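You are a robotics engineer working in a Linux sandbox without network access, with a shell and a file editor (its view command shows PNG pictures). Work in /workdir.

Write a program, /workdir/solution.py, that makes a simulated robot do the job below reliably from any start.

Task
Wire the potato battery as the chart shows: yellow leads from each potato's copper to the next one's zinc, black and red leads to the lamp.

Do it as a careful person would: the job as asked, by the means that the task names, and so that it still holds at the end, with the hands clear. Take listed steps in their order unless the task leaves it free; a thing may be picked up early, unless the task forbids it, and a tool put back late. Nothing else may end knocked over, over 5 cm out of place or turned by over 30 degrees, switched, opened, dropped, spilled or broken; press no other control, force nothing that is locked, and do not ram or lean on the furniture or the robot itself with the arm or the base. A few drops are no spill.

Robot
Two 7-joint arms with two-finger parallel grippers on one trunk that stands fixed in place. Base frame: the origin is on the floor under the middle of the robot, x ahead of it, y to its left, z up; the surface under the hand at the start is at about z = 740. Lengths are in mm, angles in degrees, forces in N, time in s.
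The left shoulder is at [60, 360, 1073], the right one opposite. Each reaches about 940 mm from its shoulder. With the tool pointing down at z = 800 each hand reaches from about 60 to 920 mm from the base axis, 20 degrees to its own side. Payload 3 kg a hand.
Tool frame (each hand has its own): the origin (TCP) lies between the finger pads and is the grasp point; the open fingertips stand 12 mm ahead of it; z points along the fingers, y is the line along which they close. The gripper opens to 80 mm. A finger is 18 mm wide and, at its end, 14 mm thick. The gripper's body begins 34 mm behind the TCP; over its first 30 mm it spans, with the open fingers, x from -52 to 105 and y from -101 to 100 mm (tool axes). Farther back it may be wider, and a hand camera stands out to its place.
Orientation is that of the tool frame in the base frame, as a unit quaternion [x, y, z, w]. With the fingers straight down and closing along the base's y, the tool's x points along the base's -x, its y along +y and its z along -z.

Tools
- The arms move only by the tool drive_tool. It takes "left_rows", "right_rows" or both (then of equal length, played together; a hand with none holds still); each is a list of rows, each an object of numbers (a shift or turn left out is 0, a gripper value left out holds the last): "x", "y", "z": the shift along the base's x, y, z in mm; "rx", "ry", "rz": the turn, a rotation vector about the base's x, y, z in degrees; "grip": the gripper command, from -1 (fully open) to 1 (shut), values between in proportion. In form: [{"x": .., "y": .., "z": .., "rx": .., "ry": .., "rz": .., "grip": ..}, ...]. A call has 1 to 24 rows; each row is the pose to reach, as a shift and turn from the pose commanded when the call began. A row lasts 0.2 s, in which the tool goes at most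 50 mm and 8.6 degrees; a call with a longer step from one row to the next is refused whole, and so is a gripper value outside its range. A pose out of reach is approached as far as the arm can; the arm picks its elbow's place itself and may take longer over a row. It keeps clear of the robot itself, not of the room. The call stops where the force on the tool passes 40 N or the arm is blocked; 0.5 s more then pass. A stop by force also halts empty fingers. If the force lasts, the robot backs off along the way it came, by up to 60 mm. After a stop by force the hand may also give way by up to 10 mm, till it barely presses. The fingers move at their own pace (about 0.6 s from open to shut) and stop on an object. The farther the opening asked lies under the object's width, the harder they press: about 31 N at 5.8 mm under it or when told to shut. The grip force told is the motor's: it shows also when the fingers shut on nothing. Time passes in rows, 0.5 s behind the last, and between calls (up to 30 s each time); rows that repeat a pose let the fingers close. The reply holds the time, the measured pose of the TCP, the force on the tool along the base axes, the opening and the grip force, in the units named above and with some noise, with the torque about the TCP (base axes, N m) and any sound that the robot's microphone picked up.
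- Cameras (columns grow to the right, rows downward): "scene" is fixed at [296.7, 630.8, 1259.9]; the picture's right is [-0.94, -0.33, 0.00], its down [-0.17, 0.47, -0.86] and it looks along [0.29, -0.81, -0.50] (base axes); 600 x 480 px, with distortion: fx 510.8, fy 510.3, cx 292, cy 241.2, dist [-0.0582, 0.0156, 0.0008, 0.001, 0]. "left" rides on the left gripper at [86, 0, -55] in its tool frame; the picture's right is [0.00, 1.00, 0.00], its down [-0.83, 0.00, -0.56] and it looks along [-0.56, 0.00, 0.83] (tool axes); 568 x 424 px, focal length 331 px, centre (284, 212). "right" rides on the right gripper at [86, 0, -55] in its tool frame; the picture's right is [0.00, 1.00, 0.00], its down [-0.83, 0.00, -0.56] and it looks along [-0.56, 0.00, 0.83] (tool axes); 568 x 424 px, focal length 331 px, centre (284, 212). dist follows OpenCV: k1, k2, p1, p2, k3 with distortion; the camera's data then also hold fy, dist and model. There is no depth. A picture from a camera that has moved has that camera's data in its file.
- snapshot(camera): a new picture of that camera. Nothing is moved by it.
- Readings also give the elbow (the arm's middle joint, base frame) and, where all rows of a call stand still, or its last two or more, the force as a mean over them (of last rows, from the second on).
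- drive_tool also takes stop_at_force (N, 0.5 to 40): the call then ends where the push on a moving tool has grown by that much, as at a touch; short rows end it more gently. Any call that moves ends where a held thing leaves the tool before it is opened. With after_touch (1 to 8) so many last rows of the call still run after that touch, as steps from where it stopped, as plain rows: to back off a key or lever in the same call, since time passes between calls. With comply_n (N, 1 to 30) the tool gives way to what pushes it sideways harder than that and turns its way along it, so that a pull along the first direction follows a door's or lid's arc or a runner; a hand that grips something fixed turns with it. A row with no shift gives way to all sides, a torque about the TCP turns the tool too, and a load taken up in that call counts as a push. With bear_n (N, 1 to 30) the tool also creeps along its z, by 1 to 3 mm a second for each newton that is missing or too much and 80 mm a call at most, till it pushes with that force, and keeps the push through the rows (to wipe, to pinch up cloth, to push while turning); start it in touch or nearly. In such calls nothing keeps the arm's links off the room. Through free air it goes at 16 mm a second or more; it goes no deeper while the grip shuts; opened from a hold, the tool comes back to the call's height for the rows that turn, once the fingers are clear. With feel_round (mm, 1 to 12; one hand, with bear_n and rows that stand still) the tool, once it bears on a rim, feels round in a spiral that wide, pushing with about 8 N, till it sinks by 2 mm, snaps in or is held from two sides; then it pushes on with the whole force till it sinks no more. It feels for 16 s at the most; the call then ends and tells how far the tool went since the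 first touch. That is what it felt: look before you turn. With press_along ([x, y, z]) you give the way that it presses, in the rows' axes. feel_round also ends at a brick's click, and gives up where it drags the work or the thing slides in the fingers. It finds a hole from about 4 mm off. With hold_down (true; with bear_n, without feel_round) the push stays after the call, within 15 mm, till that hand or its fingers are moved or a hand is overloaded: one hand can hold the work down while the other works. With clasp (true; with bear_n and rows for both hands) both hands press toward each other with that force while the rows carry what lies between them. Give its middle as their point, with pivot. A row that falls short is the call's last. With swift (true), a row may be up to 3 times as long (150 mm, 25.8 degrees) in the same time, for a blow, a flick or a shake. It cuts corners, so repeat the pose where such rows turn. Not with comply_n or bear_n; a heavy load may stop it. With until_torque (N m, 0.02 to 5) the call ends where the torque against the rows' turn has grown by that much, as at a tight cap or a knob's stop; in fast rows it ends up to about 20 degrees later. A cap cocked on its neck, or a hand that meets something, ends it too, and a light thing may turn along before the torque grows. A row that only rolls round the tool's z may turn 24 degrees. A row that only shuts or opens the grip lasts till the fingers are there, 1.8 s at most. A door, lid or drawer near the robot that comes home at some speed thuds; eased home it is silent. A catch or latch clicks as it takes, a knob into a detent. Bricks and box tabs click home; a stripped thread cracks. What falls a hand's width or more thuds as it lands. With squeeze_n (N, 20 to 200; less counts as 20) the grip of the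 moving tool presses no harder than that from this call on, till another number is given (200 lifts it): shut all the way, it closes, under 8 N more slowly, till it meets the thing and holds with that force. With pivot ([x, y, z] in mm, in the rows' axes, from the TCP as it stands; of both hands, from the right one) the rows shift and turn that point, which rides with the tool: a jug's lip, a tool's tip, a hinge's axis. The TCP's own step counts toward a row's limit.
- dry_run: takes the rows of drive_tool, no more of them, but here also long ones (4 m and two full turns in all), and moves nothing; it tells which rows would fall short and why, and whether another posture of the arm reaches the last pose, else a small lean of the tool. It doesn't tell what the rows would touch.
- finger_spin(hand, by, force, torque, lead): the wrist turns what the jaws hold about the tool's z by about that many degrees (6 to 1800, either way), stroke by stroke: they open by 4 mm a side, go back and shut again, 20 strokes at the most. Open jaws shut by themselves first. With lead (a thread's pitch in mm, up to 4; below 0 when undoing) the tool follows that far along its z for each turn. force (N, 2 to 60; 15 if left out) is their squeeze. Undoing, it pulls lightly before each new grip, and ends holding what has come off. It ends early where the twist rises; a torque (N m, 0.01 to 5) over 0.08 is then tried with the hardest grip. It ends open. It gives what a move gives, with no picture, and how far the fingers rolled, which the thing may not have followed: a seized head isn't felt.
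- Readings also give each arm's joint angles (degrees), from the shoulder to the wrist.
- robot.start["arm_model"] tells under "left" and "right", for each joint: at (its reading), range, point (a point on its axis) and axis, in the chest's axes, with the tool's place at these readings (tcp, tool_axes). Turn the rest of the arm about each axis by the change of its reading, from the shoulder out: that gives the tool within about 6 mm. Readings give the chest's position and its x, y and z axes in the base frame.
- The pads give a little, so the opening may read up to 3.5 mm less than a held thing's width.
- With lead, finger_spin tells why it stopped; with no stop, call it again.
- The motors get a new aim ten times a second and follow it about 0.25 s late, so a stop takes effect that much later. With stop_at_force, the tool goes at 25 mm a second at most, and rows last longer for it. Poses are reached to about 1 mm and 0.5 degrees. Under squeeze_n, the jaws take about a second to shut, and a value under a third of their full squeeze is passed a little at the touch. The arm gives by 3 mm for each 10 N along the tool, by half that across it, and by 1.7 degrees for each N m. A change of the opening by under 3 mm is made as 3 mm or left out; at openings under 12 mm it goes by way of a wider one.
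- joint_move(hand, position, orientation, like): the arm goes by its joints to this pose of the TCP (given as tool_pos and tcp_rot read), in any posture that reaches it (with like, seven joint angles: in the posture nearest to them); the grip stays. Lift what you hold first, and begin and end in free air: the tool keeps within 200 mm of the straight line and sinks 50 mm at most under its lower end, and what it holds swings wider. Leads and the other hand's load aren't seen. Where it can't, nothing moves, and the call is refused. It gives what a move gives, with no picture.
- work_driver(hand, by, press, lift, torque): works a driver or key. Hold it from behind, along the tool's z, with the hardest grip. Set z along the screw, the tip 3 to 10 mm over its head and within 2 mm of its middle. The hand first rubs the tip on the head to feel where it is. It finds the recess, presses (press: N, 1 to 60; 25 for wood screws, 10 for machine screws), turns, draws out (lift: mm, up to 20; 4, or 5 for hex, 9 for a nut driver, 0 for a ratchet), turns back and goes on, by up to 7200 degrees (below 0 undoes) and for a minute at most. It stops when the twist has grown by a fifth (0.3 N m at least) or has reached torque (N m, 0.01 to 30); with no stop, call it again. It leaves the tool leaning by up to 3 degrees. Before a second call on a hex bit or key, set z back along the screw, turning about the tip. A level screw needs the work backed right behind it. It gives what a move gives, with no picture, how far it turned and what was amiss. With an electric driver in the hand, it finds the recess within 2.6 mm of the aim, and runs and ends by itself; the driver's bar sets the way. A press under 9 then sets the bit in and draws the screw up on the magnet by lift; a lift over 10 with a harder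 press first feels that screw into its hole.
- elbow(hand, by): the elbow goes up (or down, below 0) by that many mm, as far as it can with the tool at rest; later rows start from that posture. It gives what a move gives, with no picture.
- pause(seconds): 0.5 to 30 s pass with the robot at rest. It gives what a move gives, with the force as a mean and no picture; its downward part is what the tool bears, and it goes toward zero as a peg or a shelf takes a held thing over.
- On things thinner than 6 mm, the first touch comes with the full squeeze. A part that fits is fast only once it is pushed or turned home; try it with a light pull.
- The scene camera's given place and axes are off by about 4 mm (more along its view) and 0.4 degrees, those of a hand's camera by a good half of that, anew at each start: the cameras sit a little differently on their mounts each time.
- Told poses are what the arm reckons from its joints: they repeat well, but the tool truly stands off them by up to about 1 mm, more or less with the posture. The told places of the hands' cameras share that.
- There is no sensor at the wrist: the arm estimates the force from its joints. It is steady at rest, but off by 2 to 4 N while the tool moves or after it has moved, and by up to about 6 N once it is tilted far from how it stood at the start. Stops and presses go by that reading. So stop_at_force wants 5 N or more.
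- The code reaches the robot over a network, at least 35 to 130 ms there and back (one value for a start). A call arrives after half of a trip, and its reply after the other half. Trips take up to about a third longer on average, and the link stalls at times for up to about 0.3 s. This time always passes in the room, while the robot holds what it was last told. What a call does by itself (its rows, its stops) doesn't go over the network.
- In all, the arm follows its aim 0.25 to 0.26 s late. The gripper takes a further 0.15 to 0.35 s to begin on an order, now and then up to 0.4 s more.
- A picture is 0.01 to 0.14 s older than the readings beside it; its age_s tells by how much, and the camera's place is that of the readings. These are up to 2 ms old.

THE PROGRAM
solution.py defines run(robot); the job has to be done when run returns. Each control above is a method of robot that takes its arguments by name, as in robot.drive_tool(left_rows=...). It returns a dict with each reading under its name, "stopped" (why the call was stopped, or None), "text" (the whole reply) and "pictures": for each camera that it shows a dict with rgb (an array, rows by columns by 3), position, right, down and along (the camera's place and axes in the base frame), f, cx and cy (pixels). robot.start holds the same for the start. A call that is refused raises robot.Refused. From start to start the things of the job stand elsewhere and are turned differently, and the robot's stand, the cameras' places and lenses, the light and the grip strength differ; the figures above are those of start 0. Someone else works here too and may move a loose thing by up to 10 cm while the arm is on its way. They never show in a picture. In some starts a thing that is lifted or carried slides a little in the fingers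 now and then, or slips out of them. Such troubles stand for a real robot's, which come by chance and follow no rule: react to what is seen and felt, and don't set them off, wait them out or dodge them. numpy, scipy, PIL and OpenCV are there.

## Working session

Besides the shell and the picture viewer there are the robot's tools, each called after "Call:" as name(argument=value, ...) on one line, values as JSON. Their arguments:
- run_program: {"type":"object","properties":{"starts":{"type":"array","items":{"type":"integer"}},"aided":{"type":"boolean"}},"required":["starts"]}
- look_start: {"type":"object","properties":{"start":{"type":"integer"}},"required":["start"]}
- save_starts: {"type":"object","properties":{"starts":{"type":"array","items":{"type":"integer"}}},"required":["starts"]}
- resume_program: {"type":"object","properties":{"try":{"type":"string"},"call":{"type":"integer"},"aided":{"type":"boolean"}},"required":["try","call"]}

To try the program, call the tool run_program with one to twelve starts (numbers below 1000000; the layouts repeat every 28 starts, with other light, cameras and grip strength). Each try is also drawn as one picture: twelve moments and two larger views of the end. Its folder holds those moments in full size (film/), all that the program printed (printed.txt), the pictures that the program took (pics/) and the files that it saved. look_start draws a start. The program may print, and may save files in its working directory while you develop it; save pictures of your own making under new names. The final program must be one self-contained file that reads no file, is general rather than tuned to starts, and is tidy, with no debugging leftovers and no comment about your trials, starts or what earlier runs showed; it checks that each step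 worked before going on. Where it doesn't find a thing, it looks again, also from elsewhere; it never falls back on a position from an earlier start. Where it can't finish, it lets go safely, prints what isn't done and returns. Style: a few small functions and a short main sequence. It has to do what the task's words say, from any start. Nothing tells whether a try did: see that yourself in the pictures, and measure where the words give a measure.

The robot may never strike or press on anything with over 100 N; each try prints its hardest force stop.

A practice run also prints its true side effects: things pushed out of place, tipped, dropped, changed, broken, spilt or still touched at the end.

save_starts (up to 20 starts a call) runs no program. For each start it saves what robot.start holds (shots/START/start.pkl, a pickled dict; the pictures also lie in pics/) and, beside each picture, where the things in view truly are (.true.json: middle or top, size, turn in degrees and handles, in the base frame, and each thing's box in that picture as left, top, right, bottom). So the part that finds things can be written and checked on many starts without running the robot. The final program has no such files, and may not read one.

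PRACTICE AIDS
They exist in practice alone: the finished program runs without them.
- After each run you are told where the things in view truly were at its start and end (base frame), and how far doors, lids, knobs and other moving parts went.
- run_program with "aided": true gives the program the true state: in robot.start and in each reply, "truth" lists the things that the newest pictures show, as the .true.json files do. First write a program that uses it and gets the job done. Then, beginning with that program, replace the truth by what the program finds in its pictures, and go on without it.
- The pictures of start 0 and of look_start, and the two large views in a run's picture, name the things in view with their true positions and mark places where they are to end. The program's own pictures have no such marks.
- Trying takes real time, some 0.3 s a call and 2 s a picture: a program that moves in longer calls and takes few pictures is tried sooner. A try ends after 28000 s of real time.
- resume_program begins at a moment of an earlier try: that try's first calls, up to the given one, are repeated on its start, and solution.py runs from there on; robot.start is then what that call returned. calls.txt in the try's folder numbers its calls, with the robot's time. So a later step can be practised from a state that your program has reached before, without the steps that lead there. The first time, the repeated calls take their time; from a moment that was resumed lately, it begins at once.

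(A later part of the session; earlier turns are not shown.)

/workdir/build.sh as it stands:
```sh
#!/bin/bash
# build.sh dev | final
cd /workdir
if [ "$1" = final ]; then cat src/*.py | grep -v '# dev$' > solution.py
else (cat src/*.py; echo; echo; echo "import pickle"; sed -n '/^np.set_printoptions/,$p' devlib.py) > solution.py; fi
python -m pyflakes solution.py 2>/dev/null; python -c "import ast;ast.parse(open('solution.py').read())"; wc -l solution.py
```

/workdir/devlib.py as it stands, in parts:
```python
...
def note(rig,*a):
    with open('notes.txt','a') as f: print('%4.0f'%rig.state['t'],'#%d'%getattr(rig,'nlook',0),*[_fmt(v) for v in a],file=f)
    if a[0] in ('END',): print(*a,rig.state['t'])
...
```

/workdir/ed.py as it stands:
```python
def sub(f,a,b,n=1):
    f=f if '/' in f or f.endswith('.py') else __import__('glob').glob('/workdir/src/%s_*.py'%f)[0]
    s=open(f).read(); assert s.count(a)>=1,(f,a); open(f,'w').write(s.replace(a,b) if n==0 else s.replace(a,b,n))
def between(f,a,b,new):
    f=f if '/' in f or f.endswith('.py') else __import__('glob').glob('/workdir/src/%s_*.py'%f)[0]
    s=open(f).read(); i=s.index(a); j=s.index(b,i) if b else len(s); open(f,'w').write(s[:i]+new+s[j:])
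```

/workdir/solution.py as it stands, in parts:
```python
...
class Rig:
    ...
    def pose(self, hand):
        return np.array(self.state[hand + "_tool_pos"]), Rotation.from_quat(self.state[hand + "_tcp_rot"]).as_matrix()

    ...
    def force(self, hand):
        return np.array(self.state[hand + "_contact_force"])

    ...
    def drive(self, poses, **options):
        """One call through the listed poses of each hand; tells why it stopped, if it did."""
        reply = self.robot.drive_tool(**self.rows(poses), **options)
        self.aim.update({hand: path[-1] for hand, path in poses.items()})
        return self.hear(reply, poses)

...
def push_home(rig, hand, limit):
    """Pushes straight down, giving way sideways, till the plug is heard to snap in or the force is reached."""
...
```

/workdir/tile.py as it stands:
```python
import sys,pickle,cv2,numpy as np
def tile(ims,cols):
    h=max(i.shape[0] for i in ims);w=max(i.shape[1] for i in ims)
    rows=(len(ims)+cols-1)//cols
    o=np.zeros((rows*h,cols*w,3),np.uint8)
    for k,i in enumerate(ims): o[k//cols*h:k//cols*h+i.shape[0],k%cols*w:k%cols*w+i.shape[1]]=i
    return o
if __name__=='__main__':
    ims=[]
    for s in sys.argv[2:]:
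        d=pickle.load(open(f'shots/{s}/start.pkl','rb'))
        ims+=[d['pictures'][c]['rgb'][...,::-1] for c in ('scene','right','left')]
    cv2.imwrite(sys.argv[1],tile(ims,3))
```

Call:
run_program(starts=[269,270,271,273,274,282,284,285,288,292,293,294])

```text
start 269: the program ran to its end; ended at 2301 s after 1677 calls; force stops 0; side effects: none; picture: runs/045_start269/film.png
truly, at the start (base frame, mm): black lead middle [376.0, 171.0, 742.0]; black lamp plug middle [407.0, 103.0, 746.0], turned -48.0 degrees; zinc nail plug middle [382.0, 189.0, 746.0], turned -175.0 degrees; red lead middle [361.0, 125.0, 743.0]; red lamp plug middle [386.0, -20.0, 746.0], turned -131.0 degrees; copper strip plug middle [398.0, 229.0, 746.0], turned 103.0 degrees; yellow lead middle [504.0, 146.0, 745.0]; copper strip plug middle [401.0, 63.0, 746.0], turned -88.0 degrees; zinc nail plug middle [559.0, 176.0, 746.0], turned 94.0 degrees; yellow lead middle [445.0, -385.0, 755.0]; copper strip plug middle [446.0, -405.0, 746.0], turned -106.0 degrees; zinc nail plug middle [469.0, -361.0, 746.0], turned 0.0 degrees; yellow lead middle [533.0, -291.0, 768.0]; copper strip plug middle [613.0, -252.0, 746.0], turned 87.0 degrees; zinc nail plug middle [450.0, -252.0, 746.0], turned -93.0 degrees; yellow lead middle [541.0, -195.0, 765.0]
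truly, at the end (base frame, mm): black lead middle [482.0, 36.0, 818.0]; black lamp plug middle [510.0, 115.0, 800.0], turned 118.0 degrees; zinc nail plug middle [510.0, 46.0, 795.0], turned 137.0 degrees; red lead middle [619.0, 33.0, 831.0]; red lamp plug middle [600.0, 115.0, 799.0], turned -173.0 degrees; copper strip plug middle [600.0, 46.0, 795.0], turned 90.0 degrees; yellow lead middle [591.0, -77.0, 811.0]; copper strip plug middle [600.0, -52.0, 795.0], turned 87.0 degrees; zinc nail plug middle [600.0, 6.0, 796.0], turned 100.0 degrees; yellow lead middle [617.0, -72.0, 797.0]; copper strip plug middle [600.0, -150.0, 795.0], turned 87.0 degrees; zinc nail plug middle [600.0, -92.0, 795.0], turned 85.0 degrees; yellow lead middle [480.0, -82.0, 806.0]; copper strip plug middle [510.0, -92.0, 796.0], turned 93.0 degrees; zinc nail plug middle [510.0, -150.0, 795.0], turned -27.0 degrees; yellow lead middle [489.0, 26.0, 799.0]
142 s: the lead got caught or slipped as it was lifted
1112 s: no plug was seen hanging clear

start 270: the program ran to its end; ended at 2263 s after 1660 calls; force stops 0; side effects: none; picture: runs/045_start270/film.png
truly, at the start (base frame, mm): black lead middle [453.0, 144.0, 752.0]; black lamp plug middle [434.0, 131.0, 746.0], turned -173.0 degrees; zinc nail plug middle [428.0, 174.0, 746.0], turned 105.0 degrees; red lead middle [664.0, -18.0, 757.0]; red lamp plug middle [769.0, 55.0, 746.0], turned -35.0 degrees; copper strip plug middle [691.0, -100.0, 747.0], turned -33.0 degrees; yellow lead middle [548.0, 104.0, 754.0]; copper strip plug middle [694.0, 169.0, 746.0], turned -125.0 degrees; zinc nail plug middle [408.0, 41.0, 746.0], turned -124.0 degrees; yellow lead middle [535.0, -355.0, 764.0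]; copper strip plug middle [684.0, -314.0, 746.0], turned 1.0 degrees; zinc nail plug middle [387.0, -376.0, 746.0], turned -165.0 degrees; yellow lead middle [393.0, -233.0, 754.0]; copper strip plug middle [381.0, -188.0, 746.0], turned 153.0 degrees; zinc nail plug middle [398.0, -286.0, 746.0], turned -61.0 degrees; yellow lead middle [416.0, -298.0, 755.0]
truly, at the end (base frame, mm): black lead middle [497.0, -105.0, 816.0]; black lamp plug middle [510.0, -35.0, 800.0], turned 53.0 degrees; zinc nail plug middle [510.0, -104.0, 796.0], turned 33.0 degrees; red lead middle [591.0, -116.0, 810.0]; red lamp plug middle [600.0, -35.0, 799.0], turned 100.0 degrees; copper strip plug middle [600.0, -104.0, 795.0], turned -90.0 degrees; yellow lead middle [563.0, -237.0, 813.0]; copper strip plug middle [600.0, -300.0, 795.0], turned -89.0 degrees; zinc nail plug middle [600.0, -242.0, 797.0], turned -68.0 degrees; yellow lead middle [484.0, -126.0, 800.0]; copper strip plug middle [510.0, -144.0, 796.0], turned 93.0 degrees; zinc nail plug middle [510.0, -202.0, 795.0], turned 88.0 degrees; yellow lead middle [548.0, -251.0, 807.0]; copper strip plug middle [510.0, -242.0, 795.0], turned -93.0 degrees; zinc nail plug middle [510.0, -300.0, 795.0], turned 12.0 degrees; yellow lead middle [542.0, -288.0, 810.0]
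1652 s: another lead fell off this one and must not get under the wiring

start 271: the program ran to its end; ended at 2390 s after 1786 calls; force stops 0; side effects: none; picture: runs/045_start271/film.png
truly, at the start (base frame, mm): black lead middle [375.0, 13.0, 756.0]; black lamp plug middle [335.0, 131.0, 746.0], turned 54.0 degrees; zinc nail plug middle [307.0, -88.0, 746.0], turned 165.0 degrees; red lead middle [347.0, 11.0, 754.0]; red lamp plug middle [360.0, -8.0, 748.0], turned -158.0 degrees; copper strip plug middle [332.0, -21.0, 748.0], turned 53.0 degrees; yellow lead middle [415.0, 228.0, 752.0]; copper strip plug middle [442.0, 170.0, 746.0], turned -91.0 degrees; zinc nail plug middle [369.0, 200.0, 746.0], turned -150.0 degrees; yellow lead middle [357.0, -260.0, 770.0]; copper strip plug middle [353.0, -222.0, 746.0], turned -155.0 degrees; zinc nail plug middle [334.0, -357.0, 746.0], turned 174.0 degrees; yellow lead middle [677.0, -204.0, 747.0]; copper strip plug middle [633.0, -29.0, 746.0], turned -153.0 degrees; zinc nail plug middle [721.0, -310.0, 746.0], turned 56.0 degrees; yellow lead middle [603.0, -288.0, 764.0]
truly, at the end (base frame, mm): black lead middle [467.0, 41.0, 831.0]; black lamp plug middle [460.0, 115.0, 799.0], turned 62.0 degrees; zinc nail plug middle [460.0, 46.0, 795.0], turned 11.0 degrees; red lead middle [528.0, 122.0, 811.0]; red lamp plug middle [550.0, 115.0, 799.0], turned -139.0 degrees; copper strip plug middle [550.0, 46.0, 795.0], turned 89.0 degrees; yellow lead middle [567.0, -77.0, 801.0]; copper strip plug middle [550.0, -150.0, 795.0], turned 87.0 degrees; zinc nail plug middle [550.0, -92.0, 798.0], turned 135.0 degrees; yellow lead middle [536.0, -155.0, 804.0]; copper strip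 plug middle [460.0, -190.0, 796.0], turned -93.0 degrees; zinc nail plug middle [550.0, -190.0, 795.0], turned -132.0 degrees; yellow lead middle [523.0, -67.0, 809.0]; copper strip plug middle [550.0, -52.0, 795.0], turned -93.0 degrees; zinc nail plug middle [550.0, 6.0, 795.0], turned -148.0 degrees; yellow lead middle [488.0, 18.0, 796.0]
140 s: the fingers met something
1077 s: a move fell short (stopped in row 6 (right hand): the arm was blocked (hand on something outside); the commanded pose is now the measured one)
1178 s: the hand met something above the lead

start 273: the program ran to its end; ended at 2441 s after 1764 calls; force stops 0; side effects: none; picture: runs/045_start273/film.png
truly, at the start (base frame, mm): black lead middle [525.0, 298.0, 751.0]; black lamp plug middle [494.0, 267.0, 746.0], turned -151.0 degrees; zinc nail plug middle [538.0, 274.0, 746.0], turned -83.0 degrees; red lead middle [500.0, 213.0, 759.0]; red lamp plug middle [427.0, 228.0, 746.0], turned -148.0 degrees; copper strip plug middle [452.0, 154.0, 746.0], turned -109.0 degrees; yellow lead middle [657.0, 299.0, 744.0]; copper strip plug middle [651.0, 267.0, 746.0], turned -2.0 degrees; zinc nail plug middle [698.0, 275.0, 746.0], turned -76.0 degrees; yellow lead middle [705.0, -301.0, 761.0]; copper strip plug middle [666.0, -251.0, 746.0], turned 71.0 degrees; zinc nail plug middle [795.0, -361.0, 746.0], turned 157.0 degrees; yellow lead middle [519.0, -368.0, 754.0]; copper strip plug middle [499.0, -343.0, 746.0], turned 97.0 degrees; zinc nail plug middle [544.0, -337.0, 746.0], turned -165.0 degrees; yellow lead middle [711.0, -246.0, 768.0]
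truly, at the end (base frame, mm): black lead middle [577.0, 130.0, 803.0]; red lead middle [644.0, 32.0, 809.0]; red lamp plug middle [650.0, 115.0, 800.0], turned -131.0 degrees; copper strip plug middle [650.0, 46.0, 795.0], turned -88.0 degrees; yellow lead middle [642.0, -146.0, 807.0]; copper strip plug middle [560.0, -190.0, 795.0], turned -93.0 degrees; zinc nail plug middle [650.0, -190.0, 795.0], turned 119.0 degrees; yellow lead middle [584.0, 18.0, 802.0]; copper strip plug middle [560.0, 6.0, 795.0], turned 87.0 degrees; zinc nail plug middle [560.0, -52.0, 795.0], turned 63.0 degrees; yellow lead middle [620.0, -90.0, 806.0]; copper strip plug middle [650.0, -150.0, 795.0], turned 87.0 degrees; zinc nail plug middle [650.0, -92.0, 795.0], turned -156.0 degrees; yellow lead middle [582.0, -81.0, 805.0]; copper strip plug middle [560.0, -92.0, 795.0], turned 93.0 degrees; zinc nail plug middle [560.0, -150.0, 795.0], turned 138.0 degrees
1629 s: the plug has slid too far in the fingers
1838 s: no plug was seen hanging clear

start 274: the program ran to its end; ended at 2286 s after 1672 calls; force stops 0; side effects: none; picture: runs/045_start274/film.png
truly, at the start (base frame, mm): black lead middle [557.0, 247.0, 750.0]; black lamp plug middle [575.0, 297.0, 746.0], turned 97.0 degrees; zinc nail plug middle [664.0, 256.0, 746.0], turned 44.0 degrees; red lead middle [362.0, 185.0, 747.0]; red lamp plug middle [327.0, 116.0, 746.0], turned -146.0 degrees; copper strip plug middle [315.0, 204.0, 746.0], turned 106.0 degrees; yellow lead middle [382.0, 91.0, 760.0]; copper strip plug middle [336.0, 18.0, 746.0], turned -78.0 degrees; zinc nail plug middle [373.0, 91.0, 746.0], turned -171.0 degrees; yellow lead middle [354.0, -173.0, 755.0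]; copper strip plug middle [354.0, -147.0, 746.0], turned 14.0 degrees; zinc nail plug middle [354.0, -199.0, 746.0], turned -61.0 degrees; yellow lead middle [464.0, -289.0, 748.0]; copper strip plug middle [628.0, -279.0, 755.0], turned -99.0 degrees; zinc nail plug middle [376.0, -302.0, 746.0], turned -112.0 degrees; yellow lead middle [525.0, -248.0, 763.0]
truly, at the end (base frame, mm): black lead middle [427.0, 11.0, 808.0]; black lamp plug middle [450.0, 80.0, 799.0], turned 40.0 degrees; zinc nail plug middle [451.0, 11.0, 795.0], turned -40.0 degrees; red lead middle [557.0, 5.0, 821.0]; red lamp plug middle [540.0, 81.0, 799.0], turned -53.0 degrees; copper strip plug middle [541.0, 13.0, 795.0], turned -88.0 degrees; yellow lead middle [442.0, -208.0, 798.0]; copper strip plug middle [453.0, -127.0, 795.0], turned -89.0 degrees; zinc nail plug middle [454.0, -185.0, 795.0], turned -138.0 degrees; yellow lead middle [552.0, -206.0, 809.0]; copper strip plug middle [544.0, -184.0, 795.0], turned -92.0 degrees; zinc nail plug middle [543.0, -126.0, 796.0], turned -152.0 degrees; yellow lead middle [525.0, -104.0, 810.0]; copper strip plug middle [543.0, -86.0, 795.0], turned 90.0 degrees; zinc nail plug middle [542.0, -28.0, 795.0], turned -149.0 degrees; yellow lead middle [426.0, -28.0, 797.0]
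785 s: no plug was seen hanging clear

start 282: the program ran to its end; ended at 2039 s after 1532 calls; force stops 0; side effects: none; picture: runs/045_start282/film.png
truly, at the start (base frame, mm): black lead middle [392.0, 58.0, 761.0]; black lamp plug middle [339.0, 124.0, 746.0], turned 167.0 degrees; zinc nail plug middle [384.0, -60.0, 746.0], turned -37.0 degrees; red lead middle [398.0, 257.0, 750.0]; red lamp plug middle [360.0, 295.0, 746.0], turned 144.0 degrees; copper strip plug middle [351.0, 194.0, 747.0], turned -116.0 degrees; yellow lead middle [628.0, 10.0, 765.0]; copper strip plug middle [636.0, -109.0, 746.0], turned -73.0 degrees; zinc nail plug middle [642.0, 103.0, 746.0], turned 123.0 degrees; yellow lead middle [342.0, -132.0, 757.0]; copper strip plug middle [314.0, -184.0, 746.0], turned -151.0 degrees; zinc nail plug middle [319.0, -10.0, 746.0], turned -145.0 degrees; yellow lead middle [441.0, -367.0, 753.0]; copper strip plug middle [405.0, -338.0, 746.0], turned -176.0 degrees; zinc nail plug middle [448.0, -337.0, 746.0], turned 163.0 degrees; yellow lead middle [499.0, -361.0, 754.0]
truly, at the end (base frame, mm): black lead middle [482.0, 45.0, 802.0]; black lamp plug middle [460.0, 115.0, 799.0], turned -169.0 degrees; zinc nail plug middle [460.0, 46.0, 796.0], turned -143.0 degrees; red lead middle [561.0, 129.0, 795.0]; red lamp plug middle [550.0, 115.0, 799.0], turned 63.0 degrees; copper strip plug middle [550.0, 46.0, 795.0], turned 92.0 degrees; yellow lead middle [447.0, -51.0, 796.0]; copper strip plug middle [460.0, 6.0, 795.0], turned 88.0 degrees; zinc nail plug middle [460.0, -52.0, 795.0], turned -89.0 degrees; yellow lead middle [433.0, -167.0, 807.0]; copper strip plug middle [460.0, -92.0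, 795.0], turned -93.0 degrees; zinc nail plug middle [460.0, -150.0, 795.0], turned -118.0 degrees; yellow lead middle [481.0, -143.0, 799.0]; copper strip plug middle [460.0, -190.0, 795.0], turned 87.0 degrees; zinc nail plug middle [550.0, -190.0, 795.0], turned 149.0 degrees; yellow lead middle [507.0, -106.0, 820.0]

start 284: the program ran to its end; ended at 2007 s after 1508 calls; force stops 0; side effects: none; picture: runs/045_start284/film.png
truly, at the start (base frame, mm): black lead middle [514.0, 302.0, 744.0]; black lamp plug middle [488.0, 267.0, 746.0], turned -29.0 degrees; zinc nail plug middle [538.0, 271.0, 746.0], turned -107.0 degrees; red lead middle [503.0, 229.0, 756.0]; red lamp plug middle [488.0, 233.0, 747.0], turned -66.0 degrees; copper strip plug middle [431.0, 168.0, 746.0], turned 130.0 degrees; yellow lead middle [710.0, 279.0, 744.0]; copper strip plug middle [790.0, 269.0, 746.0], turned 40.0 degrees; zinc nail plug middle [777.0, 203.0, 746.0], turned -120.0 degrees; yellow lead middle [439.0, -280.0, 760.0]; copper strip plug middle [453.0, -210.0, 747.0], turned -47.0 degrees; zinc nail plug middle [461.0, -348.0, 746.0], turned 138.0 degrees; yellow lead middle [431.0, -32.0, 748.0]; copper strip plug middle [459.0, 61.0, 747.0], turned -135.0 degrees; zinc nail plug middle [436.0, -111.0, 749.0], turned -129.0 degrees; yellow lead middle [682.0, -266.0, 776.0]
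truly, at the end (base frame, mm): black lead middle [528.0, 36.0, 824.0]; black lamp plug middle [560.0, 115.0, 799.0], turned 143.0 degrees; zinc nail plug middle [560.0, 46.0, 797.0], turned 25.0 degrees; red lead middle [637.0, 31.0, 810.0]; red lamp plug middle [650.0, 115.0, 799.0], turned 141.0 degrees; copper strip plug middle [650.0, 46.0, 795.0], turned 90.0 degrees; yellow lead middle [655.0, -65.0, 818.0]; copper strip plug middle [650.0, -52.0, 795.0], turned 90.0 degrees; zinc nail plug middle [650.0, 6.0, 795.0], turned 97.0 degrees; yellow lead middle [607.0, -152.0, 807.0]; copper strip plug middle [560.0, -190.0, 795.0], turned -90.0 degrees; zinc nail plug middle [650.0, -190.0, 795.0], turned -98.0 degrees; yellow lead middle [660.0, -77.0, 813.0]; copper strip plug middle [650.0, -150.0, 797.0], turned 90.0 degrees; zinc nail plug middle [650.0, -92.0, 796.0], turned -9.0 degrees; yellow lead middle [543.0, 21.0, 799.0]

start 285: the program ran to its end; ended at 2168 s after 1601 calls; force stops 0; side effects: none; picture: runs/045_start285/film.png
truly, at the start (base frame, mm): black lead middle [559.0, 84.0, 772.0]; black lamp plug middle [674.0, 25.0, 746.0], turned -38.0 degrees; zinc nail plug middle [405.0, 71.0, 746.0], turned 159.0 degrees; red lead middle [473.0, 80.0, 755.0]; copper strip plug middle [389.0, 25.0, 746.0], turned -128.0 degrees; yellow lead middle [685.0, 63.0, 749.0]; copper strip plug middle [687.0, 64.0, 746.0], turned -81.0 degrees; zinc nail plug middle [685.0, -67.0, 746.0], turned -150.0 degrees; yellow lead middle [755.0, -370.0, 755.0]; copper strip plug middle [768.0, -346.0, 746.0], turned 62.0 degrees; zinc nail plug middle [757.0, -390.0, 746.0], turned -45.0 degrees; yellow lead middle [387.0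, -167.0, 755.0]; copper strip plug middle [400.0, -138.0, 746.0], turned 38.0 degrees; zinc nail plug middle [401.0, -184.0, 746.0], turned 18.0 degrees; yellow lead middle [564.0, -243.0, 764.0]; copper strip plug middle [420.0, -250.0, 746.0], turned -176.0 degrees
truly, at the end (base frame, mm): black lead middle [477.0, -3.0, 793.0]; black lamp plug middle [510.0, 65.0, 800.0], turned -48.0 degrees; zinc nail plug middle [510.0, -4.0, 795.0], turned 90.0 degrees; red lead middle [586.0, -15.0, 809.0]; red lamp plug middle [600.0, 65.0, 800.0], turned -13.0 degrees; copper strip plug middle [600.0, -4.0, 795.0], turned -88.0 degrees; yellow lead middle [575.0, -212.0, 804.0]; copper strip plug middle [510.0, -240.0, 795.0], turned 87.0 degrees; zinc nail plug middle [600.0, -240.0, 796.0], turned -153.0 degrees; yellow lead middle [623.0, -126.0, 806.0]; copper strip plug middle [600.0, -200.0, 795.0], turned 87.0 degrees; zinc nail plug middle [600.0, -142.0, 796.0], turned 50.0 degrees; yellow lead middle [630.0, -113.0, 800.0]; copper strip plug middle [600.0, -102.0, 795.0], turned -87.0 degrees; zinc nail plug middle [600.0, -44.0, 796.0], turned -22.0 degrees; yellow lead middle [504.0, -131.0, 805.0]
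1566 s: another lead fell off this one and must not get under the wiring

start 288: the program ran to its end; ended at 2465 s after 1784 calls; force stops 0; side effects: none; picture: runs/045_start288/film.png
truly, at the start (base frame, mm): black lead middle [395.0, 111.0, 748.0]; black lamp plug middle [422.0, 190.0, 746.0], turned -2.0 degrees; zinc nail plug middle [400.0, 24.0, 746.0], turned -25.0 degrees; red lead middle [462.0, 199.0, 749.0]; red lamp plug middle [401.0, 134.0, 746.0], turned -163.0 degrees; copper strip plug middle [413.0, 234.0, 746.0], turned 84.0 degrees; yellow lead middle [427.0, 67.0, 750.0]; copper strip plug middle [432.0, -26.0, 746.0], turned -28.0 degrees; zinc nail plug middle [428.0, 58.0, 746.0], turned 81.0 degrees; yellow lead middle [365.0, -254.0, 745.0]; copper strip plug middle [406.0, -203.0, 746.0], turned -125.0 degrees; zinc nail plug middle [370.0, -267.0, 746.0], turned 50.0 degrees; yellow lead middle [524.0, -469.0, 754.0]; copper strip plug middle [460.0, -400.0, 746.0], turned -139.0 degrees; zinc nail plug middle [498.0, -400.0, 746.0], turned -157.0 degrees; yellow lead middle [373.0, -258.0, 751.0]
truly, at the end (base frame, mm): black lead middle [504.0, -19.0, 802.0]; black lamp plug middle [510.0, 65.0, 800.0], turned 153.0 degrees; zinc nail plug middle [510.0, -4.0, 795.0], turned 73.0 degrees; red lead middle [610.0, -22.0, 832.0]; red lamp plug middle [600.0, 65.0, 799.0], turned -168.0 degrees; copper strip plug middle [600.0, -4.0, 795.0], turned -90.0 degrees; yellow lead middle [518.0, -225.0, 805.0]; copper strip plug middle [510.0, -142.0, 795.0], turned 87.0 degrees; zinc nail plug middle [510.0, -200.0, 795.0], turned 90.0 degrees; yellow lead middle [615.0, -39.0, 810.0]; copper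 strip plug middle [600.0, -102.0, 795.0], turned -93.0 degrees; zinc nail plug middle [600.0, -44.0, 795.0], turned 42.0 degrees; yellow lead middle [598.0, -135.0, 806.0]; copper strip plug middle [600.0, -200.0, 796.0], turned -90.0 degrees; zinc nail plug middle [600.0, -142.0, 795.0], turned -150.0 degrees; yellow lead middle [568.0, -196.0, 803.0]
1080 s: no plug was seen hanging clear

start 292: the program ran to its end; ended at 2030 s after 1546 calls; force stops 0; side effects: none; picture: runs/045_start292/film.png
truly, at the start (base frame, mm): black lead middle [526.0, 274.0, 746.0]; black lamp plug middle [655.0, 251.0, 746.0], turned -35.0 degrees; zinc nail plug middle [347.0, 283.0, 746.0], turned -108.0 degrees; red lead middle [459.0, 312.0, 751.0]; red lamp plug middle [426.0, 269.0, 746.0], turned 55.0 degrees; copper strip plug middle [472.0, 279.0, 746.0], turned -76.0 degrees; yellow lead middle [594.0, 138.0, 752.0]; copper strip plug middle [579.0, 190.0, 746.0], turned 3.0 degrees; zinc nail plug middle [596.0, 0.0, 746.0], turned -15.0 degrees; yellow lead middle [582.0, -132.0, 760.0]; copper strip plug middle [579.0, -139.0, 746.0], turned 174.0 degrees; zinc nail plug middle [580.0, -50.0, 746.0], turned -131.0 degrees; yellow lead middle [391.0, -358.0, 755.0]; copper strip plug middle [355.0, -351.0, 746.0], turned 180.0 degrees; zinc nail plug middle [392.0, -349.0, 746.0], turned 152.0 degrees; yellow lead middle [310.0, -300.0, 759.0]
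truly, at the end (base frame, mm): black lead middle [401.0, 31.0, 827.0]; black lamp plug middle [405.0, 114.0, 799.0], turned -166.0 degrees; zinc nail plug middle [406.0, 45.0, 795.0], turned 19.0 degrees; red lead middle [523.0, 40.0, 818.0]; red lamp plug middle [495.0, 115.0, 799.0], turned 71.0 degrees; copper strip plug middle [496.0, 46.0, 795.0], turned 91.0 degrees; yellow lead middle [459.0, -233.0, 793.0]; copper strip plug middle [409.0, -191.0, 795.0], turned -86.0 degrees; zinc nail plug middle [499.0, -190.0, 796.0], turned -11.0 degrees; yellow lead middle [441.0, -55.0, 810.0]; copper strip plug middle [407.0, 5.0, 795.0], turned 94.0 degrees; zinc nail plug middle [407.0, -53.0, 795.0], turned 61.0 degrees; yellow lead middle [498.0, 26.0, 800.0]; copper strip plug middle [497.0, -52.0, 795.0], turned 92.0 degrees; zinc nail plug middle [497.0, 6.0, 796.0], turned -65.0 degrees; yellow lead middle [493.0, -167.0, 813.0]
669 s: the lead got caught or slipped as it was lifted

start 293: the program ran to its end; ended at 2529 s after 1782 calls; force stops 0; side effects: none; picture: runs/045_start293/film.png
truly, at the start (base frame, mm): black lead middle [363.0, 64.0, 743.0]; black lamp plug middle [378.0, -1.0, 747.0], turned -99.0 degrees; zinc nail plug middle [381.0, 73.0, 748.0], turned 116.0 degrees; red lead middle [425.0, 62.0, 754.0]; red lamp plug middle [390.0, 148.0, 747.0], turned 149.0 degrees; copper strip plug middle [375.0, -50.0, 746.0], turned 152.0 degrees; yellow lead middle [470.0, -83.0, 775.0]; copper strip plug middle [408.0, 32.0, 747.0], turned -170.0 degrees; zinc nail plug middle [426.0, -90.0, 746.0], turned 169.0 degrees; yellow lead middle [394.0, -360.0, 761.0]; copper strip plug middle [412.0, -271.0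, 746.0], turned -157.0 degrees; zinc nail plug middle [413.0, -353.0, 746.0], turned 81.0 degrees; yellow lead middle [645.0, -324.0, 762.0]; copper strip plug middle [530.0, -356.0, 746.0], turned -117.0 degrees; zinc nail plug middle [677.0, -292.0, 746.0], turned -15.0 degrees; yellow lead middle [410.0, -334.0, 754.0]
truly, at the end (base frame, mm): black lead middle [495.0, -65.0, 807.0]; black lamp plug middle [510.0, 15.0, 799.0], turned -13.0 degrees; zinc nail plug middle [510.0, -54.0, 797.0], turned 11.0 degrees; red lead middle [602.0, -70.0, 804.0]; red lamp plug middle [600.0, 15.0, 799.0], turned 58.0 degrees; copper strip plug middle [600.0, -54.0, 796.0], turned 90.0 degrees; yellow lead middle [562.0, -214.0, 809.0]; copper strip plug middle [600.0, -250.0, 795.0], turned -87.0 degrees; zinc nail plug middle [600.0, -192.0, 795.0], turned -152.0 degrees; yellow lead middle [525.0, -171.0, 815.0]; copper strip plug middle [510.0, -192.0, 795.0], turned 91.0 degrees; zinc nail plug middle [510.0, -250.0, 796.0], turned 80.0 degrees; yellow lead middle [624.0, -88.0, 802.0]; copper strip plug middle [600.0, -151.0, 795.0], turned 90.0 degrees; zinc nail plug middle [600.0, -94.0, 795.0], turned 162.0 degrees; yellow lead middle [555.0, -240.0, 805.0]
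223 s: another lead fell off this one and must not get under the wiring
1850 s: no plug was seen hanging clear

start 294: the program ran to its end; ended at 2492 s after 1910 calls; force stops 0; side effects: none; picture: runs/045_start294/film.png
truly, at the start (base frame, mm): black lead middle [332.0, 288.0, 743.0]; black lamp plug middle [289.0, 241.0, 746.0], turned -74.0 degrees; zinc nail plug middle [388.0, 272.0, 746.0], turned -108.0 degrees; red lead middle [353.0, 210.0, 761.0]; red lamp plug middle [307.0, 82.0, 746.0], turned -35.0 degrees; copper strip plug middle [318.0, 309.0, 747.0], turned 73.0 degrees; yellow lead middle [456.0, 162.0, 769.0]; copper strip plug middle [302.0, 203.0, 748.0], turned 151.0 degrees; zinc nail plug middle [591.0, 109.0, 748.0], turned -7.0 degrees; yellow lead middle [359.0, -355.0, 768.0]; copper strip plug middle [283.0, -375.0, 746.0], turned -131.0 degrees; zinc nail plug middle [353.0, -289.0, 775.0], turned -94.0 degrees; yellow lead middle [311.0, -143.0, 754.0]; copper strip plug middle [301.0, -165.0, 746.0], turned 47.0 degrees; zinc nail plug middle [324.0, -53.0, 746.0], turned -47.0 degrees; yellow lead middle [405.0, -305.0, 759.0]
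truly, at the end (base frame, mm): black lead middle [423.0, 135.0, 811.0]; black lamp plug middle [410.0, 115.0, 800.0], turned -72.0 degrees; zinc nail plug middle [410.0, 46.0, 796.0], turned 174.0 degrees; red lead middle [484.0, 33.0, 822.0]; red lamp plug middle [500.0, 115.0, 800.0], turned 5.0 degrees; copper strip plug middle [500.0, 46.0, 796.0], turned -89.0 degrees; yellow lead middle [518.0, -72.0, 802.0]; copper strip plug middle [500.0, -52.0, 795.0], turned -87.0 degrees; zinc nail plug middle [500.0, 6.0, 795.0], turned -60.0 degrees; yellow lead middle [405.0, -64.0, 801.0]; copper strip plug middle [410.0, 6.0, 795.0], turned 93.0 degrees; zinc nail plug middle [410.0, -52.0, 796.0], turned -81.0 degrees; yellow lead middle [523.0, -138.0, 803.0]; copper strip plug middle [500.0, -150.0, 795.0], turned 87.0 degrees; zinc nail plug middle [500.0, -92.0, 795.0], turned 80.0 degrees; yellow lead middle [406.0, -70.0, 803.0]
154 s: another lead hangs on this one
1611 s: a move fell short (out of reach)
1685 s: a move fell short (out of reach)
```

```bash
cd /workdir && cmp solution.py final_045.py && python fin.py 045
```

```text
045_start269 board -1.26  1Cu +0/+2.1 2Zn +0/+0.6 2Cu +0/+0.8 3Zn -1/+0.3 3Cu -1/+1.1 4Zn -1/+0.1 4Cu +0/+1.5 5Zn -1/+0.9 5Cu -1/+1.4 6Zn -1/+0.9 1Zn -1/-0.4 bla +0/+2.0 6Cu -1/+0.3 red +0/+0.5
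045_start270 board -1.29  1Cu -1/+1.4 2Zn +0/+1.3 2Cu +0/-0.2 3Zn -1/+0.4 3Cu +0/+0.4 4Zn -2/+0.1 4Cu -1/-0.5 5Zn +1/+2.5 5Cu +0/+0.3 6Zn -1/+0.0 1Zn +1/+1.7 bla -1/+0.9 6Cu +0/-0.2 red -2/-1.7
045_start271 board -1.33  1Cu +0/+0.9 2Zn -1/+0.5 2Cu +0/+1.3 3Zn -1/+0.5 3Cu +1/+1.1 4Zn -2/-1.0 4Cu -2/-1.1 5Zn +1/+2.3 5Cu +0/+1.6 6Zn +0/+1.9 1Zn +0/+0.7 bla -2/-0.4 6Cu -1/+1.0 red -1/+0.3
045_start273 board -1.28  1Cu -1/+0.4 2Zn -1/+0.5 2Cu -1/+0.5 3Zn -1/-0.4 3Cu +1/+1.7 4Zn +0/+0.8 4Cu +0/+0.4 5Zn -1/+0.5 5Cu -1/-1.7 6Zn -2/-0.3 1Zn +1/+1.9 bla +0/+1.1 6Cu -1/-0.4 red +1/+1.3
045_start274 board -1.28  1Cu -1/-0.4 2Zn +0/+0.6 2Cu -1/-0.1 3Zn -1/+0.3 3Cu -1/-0.1 4Zn -1/-0.5 4Cu -1/-0.3 5Zn -1/+1.3 5Cu -1/-0.0 6Zn -1/+1.6 1Zn +0/+1.4 bla +0/-1.2 6Cu +0/-0.7 red +0/+0.3
045_start282 board -1.36  1Cu +0/+1.4 2Zn -1/+0.5 2Cu -1/+1.4 3Zn -1/-1.1 3Cu -1/+0.6 4Zn -2/-0.2 4Cu +0/+0.1 5Zn -1/-0.0 5Cu +1/+0.5 6Zn +0/+1.3 1Zn +0/+1.5 bla +0/+0.3 6Cu -1/+0.8 red +0/-0.6
045_start284 board -1.25  1Cu -1/+0.7 2Zn -1/+1.3 2Cu +2/+3.2 3Zn -1/+0.8 3Cu -1/-0.1 4Zn -2/+0.0 4Cu +3/+2.4 5Zn -1/+0.5 5Cu -1/+0.2 6Zn -2/-0.6 1Zn +1/+1.8 bla -1/-0.6 6Cu -1/+1.0 red -1/-1.8
045_start285 board -1.28  1Cu -1/+0.4 2Zn +1/+2.2 2Cu -1/+2.3 3Zn +0/+2.5 3Cu -1/-0.2 4Zn +0/+1.1 4Cu +0/-0.0 5Zn +0/+1.1 5Cu +0/+1.4 6Zn +0/+1.4 1Zn +0/+1.3 bla -1/+0.9 6Cu +0/-0.1 red +0/+1.6
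045_start288 board -1.29  1Cu +0/+0.6 2Zn +0/+1.4 2Cu +0/+1.1 3Zn +0/+1.0 3Cu -1/+0.5 4Zn -1/+0.3 4Cu +0/+0.7 5Zn -1/+0.2 5Cu -1/-1.2 6Zn -2/+1.4 1Zn +0/+0.4 bla -1/+0.1 6Cu +0/+0.7 red -2/-1.5
045_start292 board -1.29  1Cu +0/+0.5 2Zn +0/-0.0 2Cu +1/+1.8 3Zn +1/+2.2 3Cu -1/-0.0 4Zn +0/+2.3 4Cu -1/+0.3 5Zn +0/+1.6 5Cu +1/+0.2 6Zn +1/+2.1 1Zn +0/+0.7 bla -1/-1.6 6Cu +0/+1.5 red +0/+0.3
045_start293 board -1.25  1Cu -1/+2.2 2Zn +1/+1.8 2Cu +0/+1.2 3Zn +1/+2.1 3Cu +0/+2.4 4Zn -1/+0.6 4Cu -1/+1.2 5Zn -1/+0.3 5Cu +0/-0.0 6Zn -1/-1.1 1Zn +2/+1.6 bla +0/-0.3 6Cu +0/+1.9 red +1/-0.3
045_start294 board -1.27  1Cu +0/+1.1 2Zn +0/+0.8 2Cu -1/-0.3 3Zn -2/+0.2 3Cu -1/+0.6 4Zn +0/+1.4 4Cu -2/-1.3 5Zn -1/+0.3 5Cu -1/+0.5 6Zn -2/+0.1 1Zn +0/+1.4 bla +0/+0.6 6Cu +0/+1.2 red +1/+1.8
```

View /workdir/view/a.png

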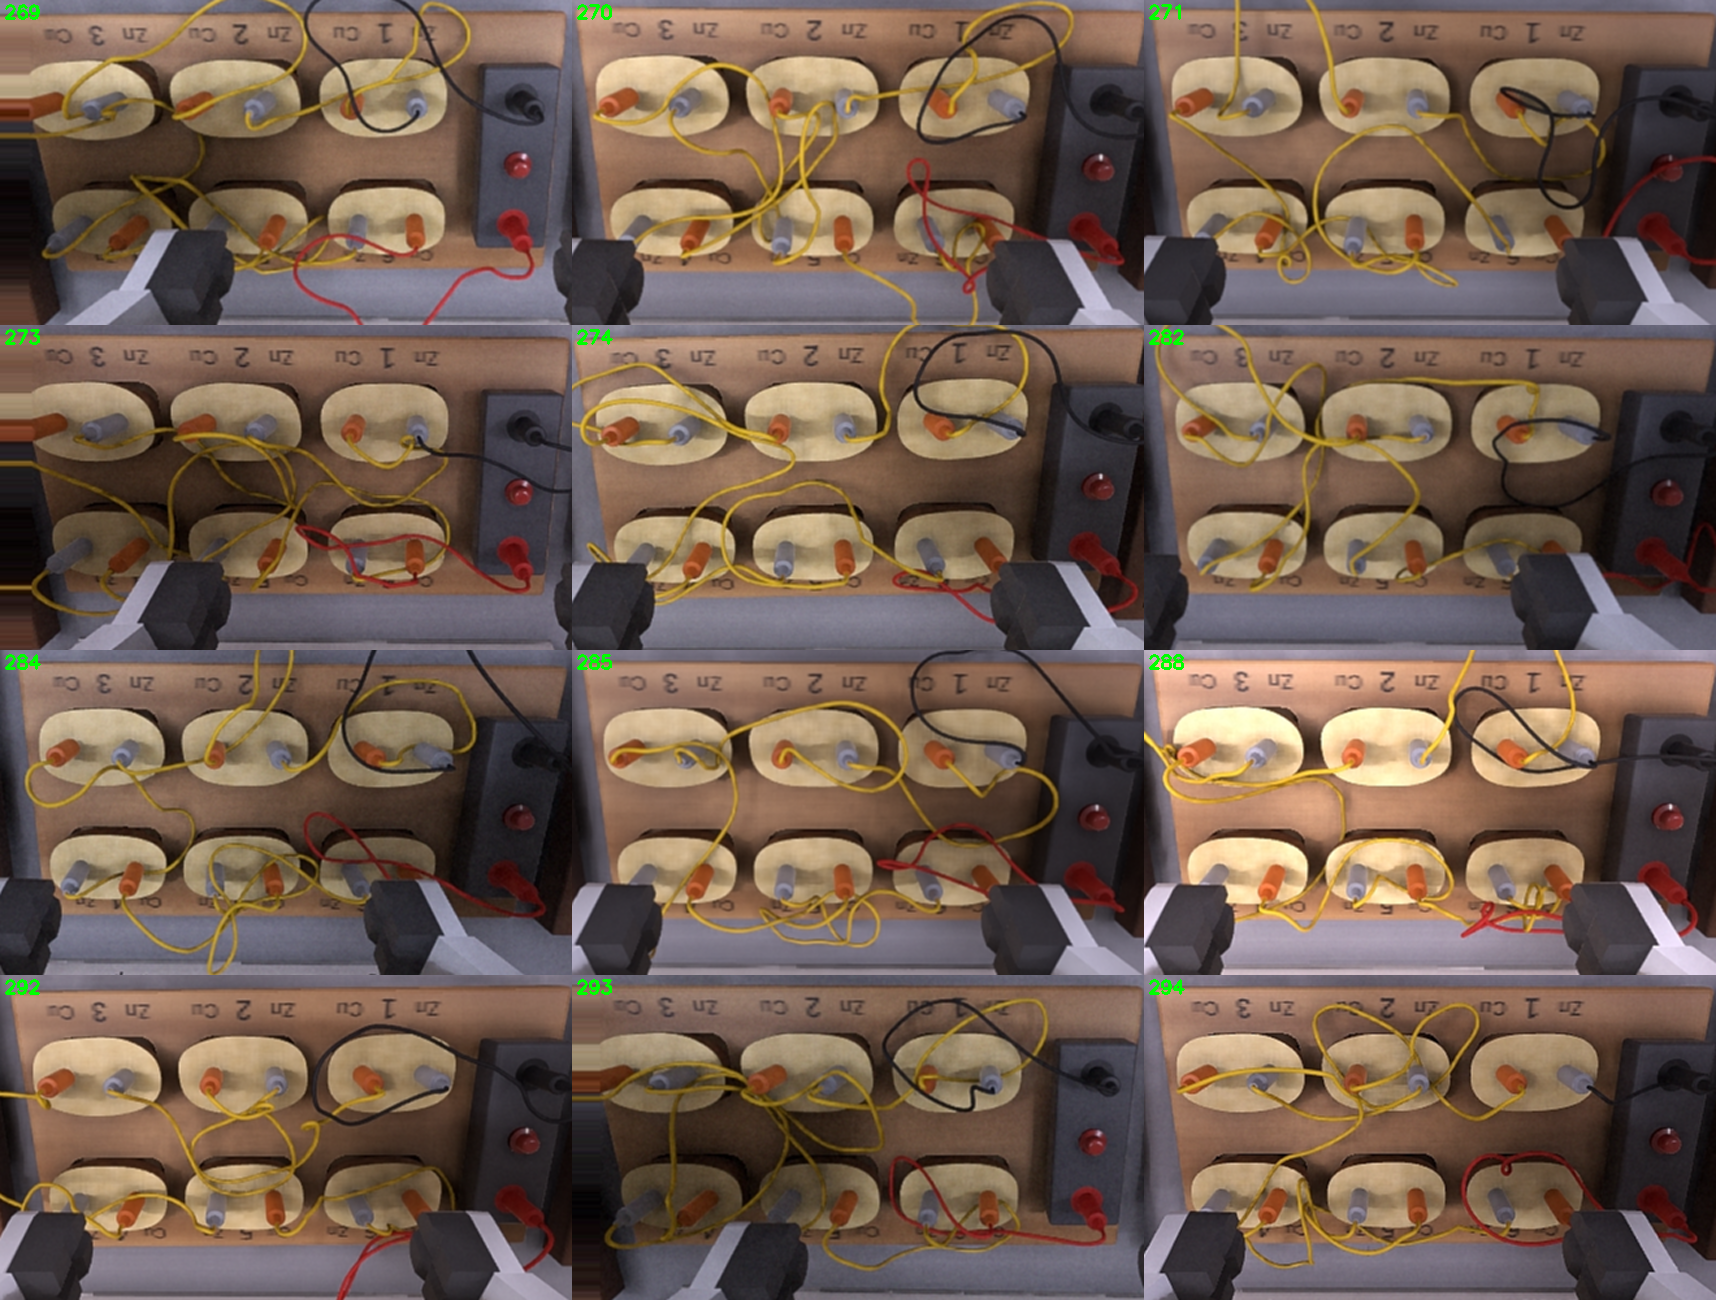

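```bash
cd /workdir && python - <<'E'
from ed import *
between('85','def push_home','def press_sleeve','''def push_home(rig, hand, limit):
    """Pushes straight down, giving way sideways, till the force is reached; after the snap a few lighter steps bring the plug to the bottom."""
    snaps, steps_left = rig.snaps, 17
    while steps_left:
        position, R = rig.aim[hand]
        stopped = rig.drive({hand: [(position + 0.15 * rig.force(hand) * [1, 1, 0] - 2 * Z, R)] * 2})
        steps_left -= 1
        if rig.snaps > snaps:
            steps_left, limit = min(steps_left, 3), 18
        if (stopped and "held thing" not in stopped) or rig.force(hand)[2] > limit:
            break
    note(rig, 'push', rig.snaps > snaps, rig.pose(hand)[0][2], rig.force(hand))  # dev
    lowest = rig.pose(hand)[0]
    rig.drive({hand: [(lowest - 1.5 * Z, R)] * 2})
    note(rig, 'eased', rig.pose(hand)[0][2] - lowest[2], rig.force(hand))  # dev
    return lowest[2]


''')
E
./build.sh final && python /tmp/lint.py; grep -n "# dev\|note(\|/workdir\|open(" solution.py; rm -rf src_046; cp -r src src_046; cp solution.py final_046.py; diff final_045.py final_046.py
```

```text
2036 solution.py
long calibrate 26
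long sweep 25
set()
undefined set()
max line 146 9
1754,1756c1754,1756
<     """Pushes straight down, giving way sideways, till the plug is heard to snap in or the force is reached."""
<     snaps = rig.snaps
<     for _ in range(17):
---
>     """Pushes straight down, giving way sideways, till the force is reached; after the snap a few lighter steps bring the plug to the bottom."""
>     snaps, steps_left = rig.snaps, 17
>     while steps_left:
1759c1759,1762
<         if (stopped and "held thing" not in stopped) or rig.snaps > snaps or rig.force(hand)[2] > limit:
---
>         steps_left -= 1
>         if rig.snaps > snaps:
>             steps_left, limit = min(steps_left, 3), 18
>         if (stopped and "held thing" not in stopped) or rig.force(hand)[2] > limit:
```

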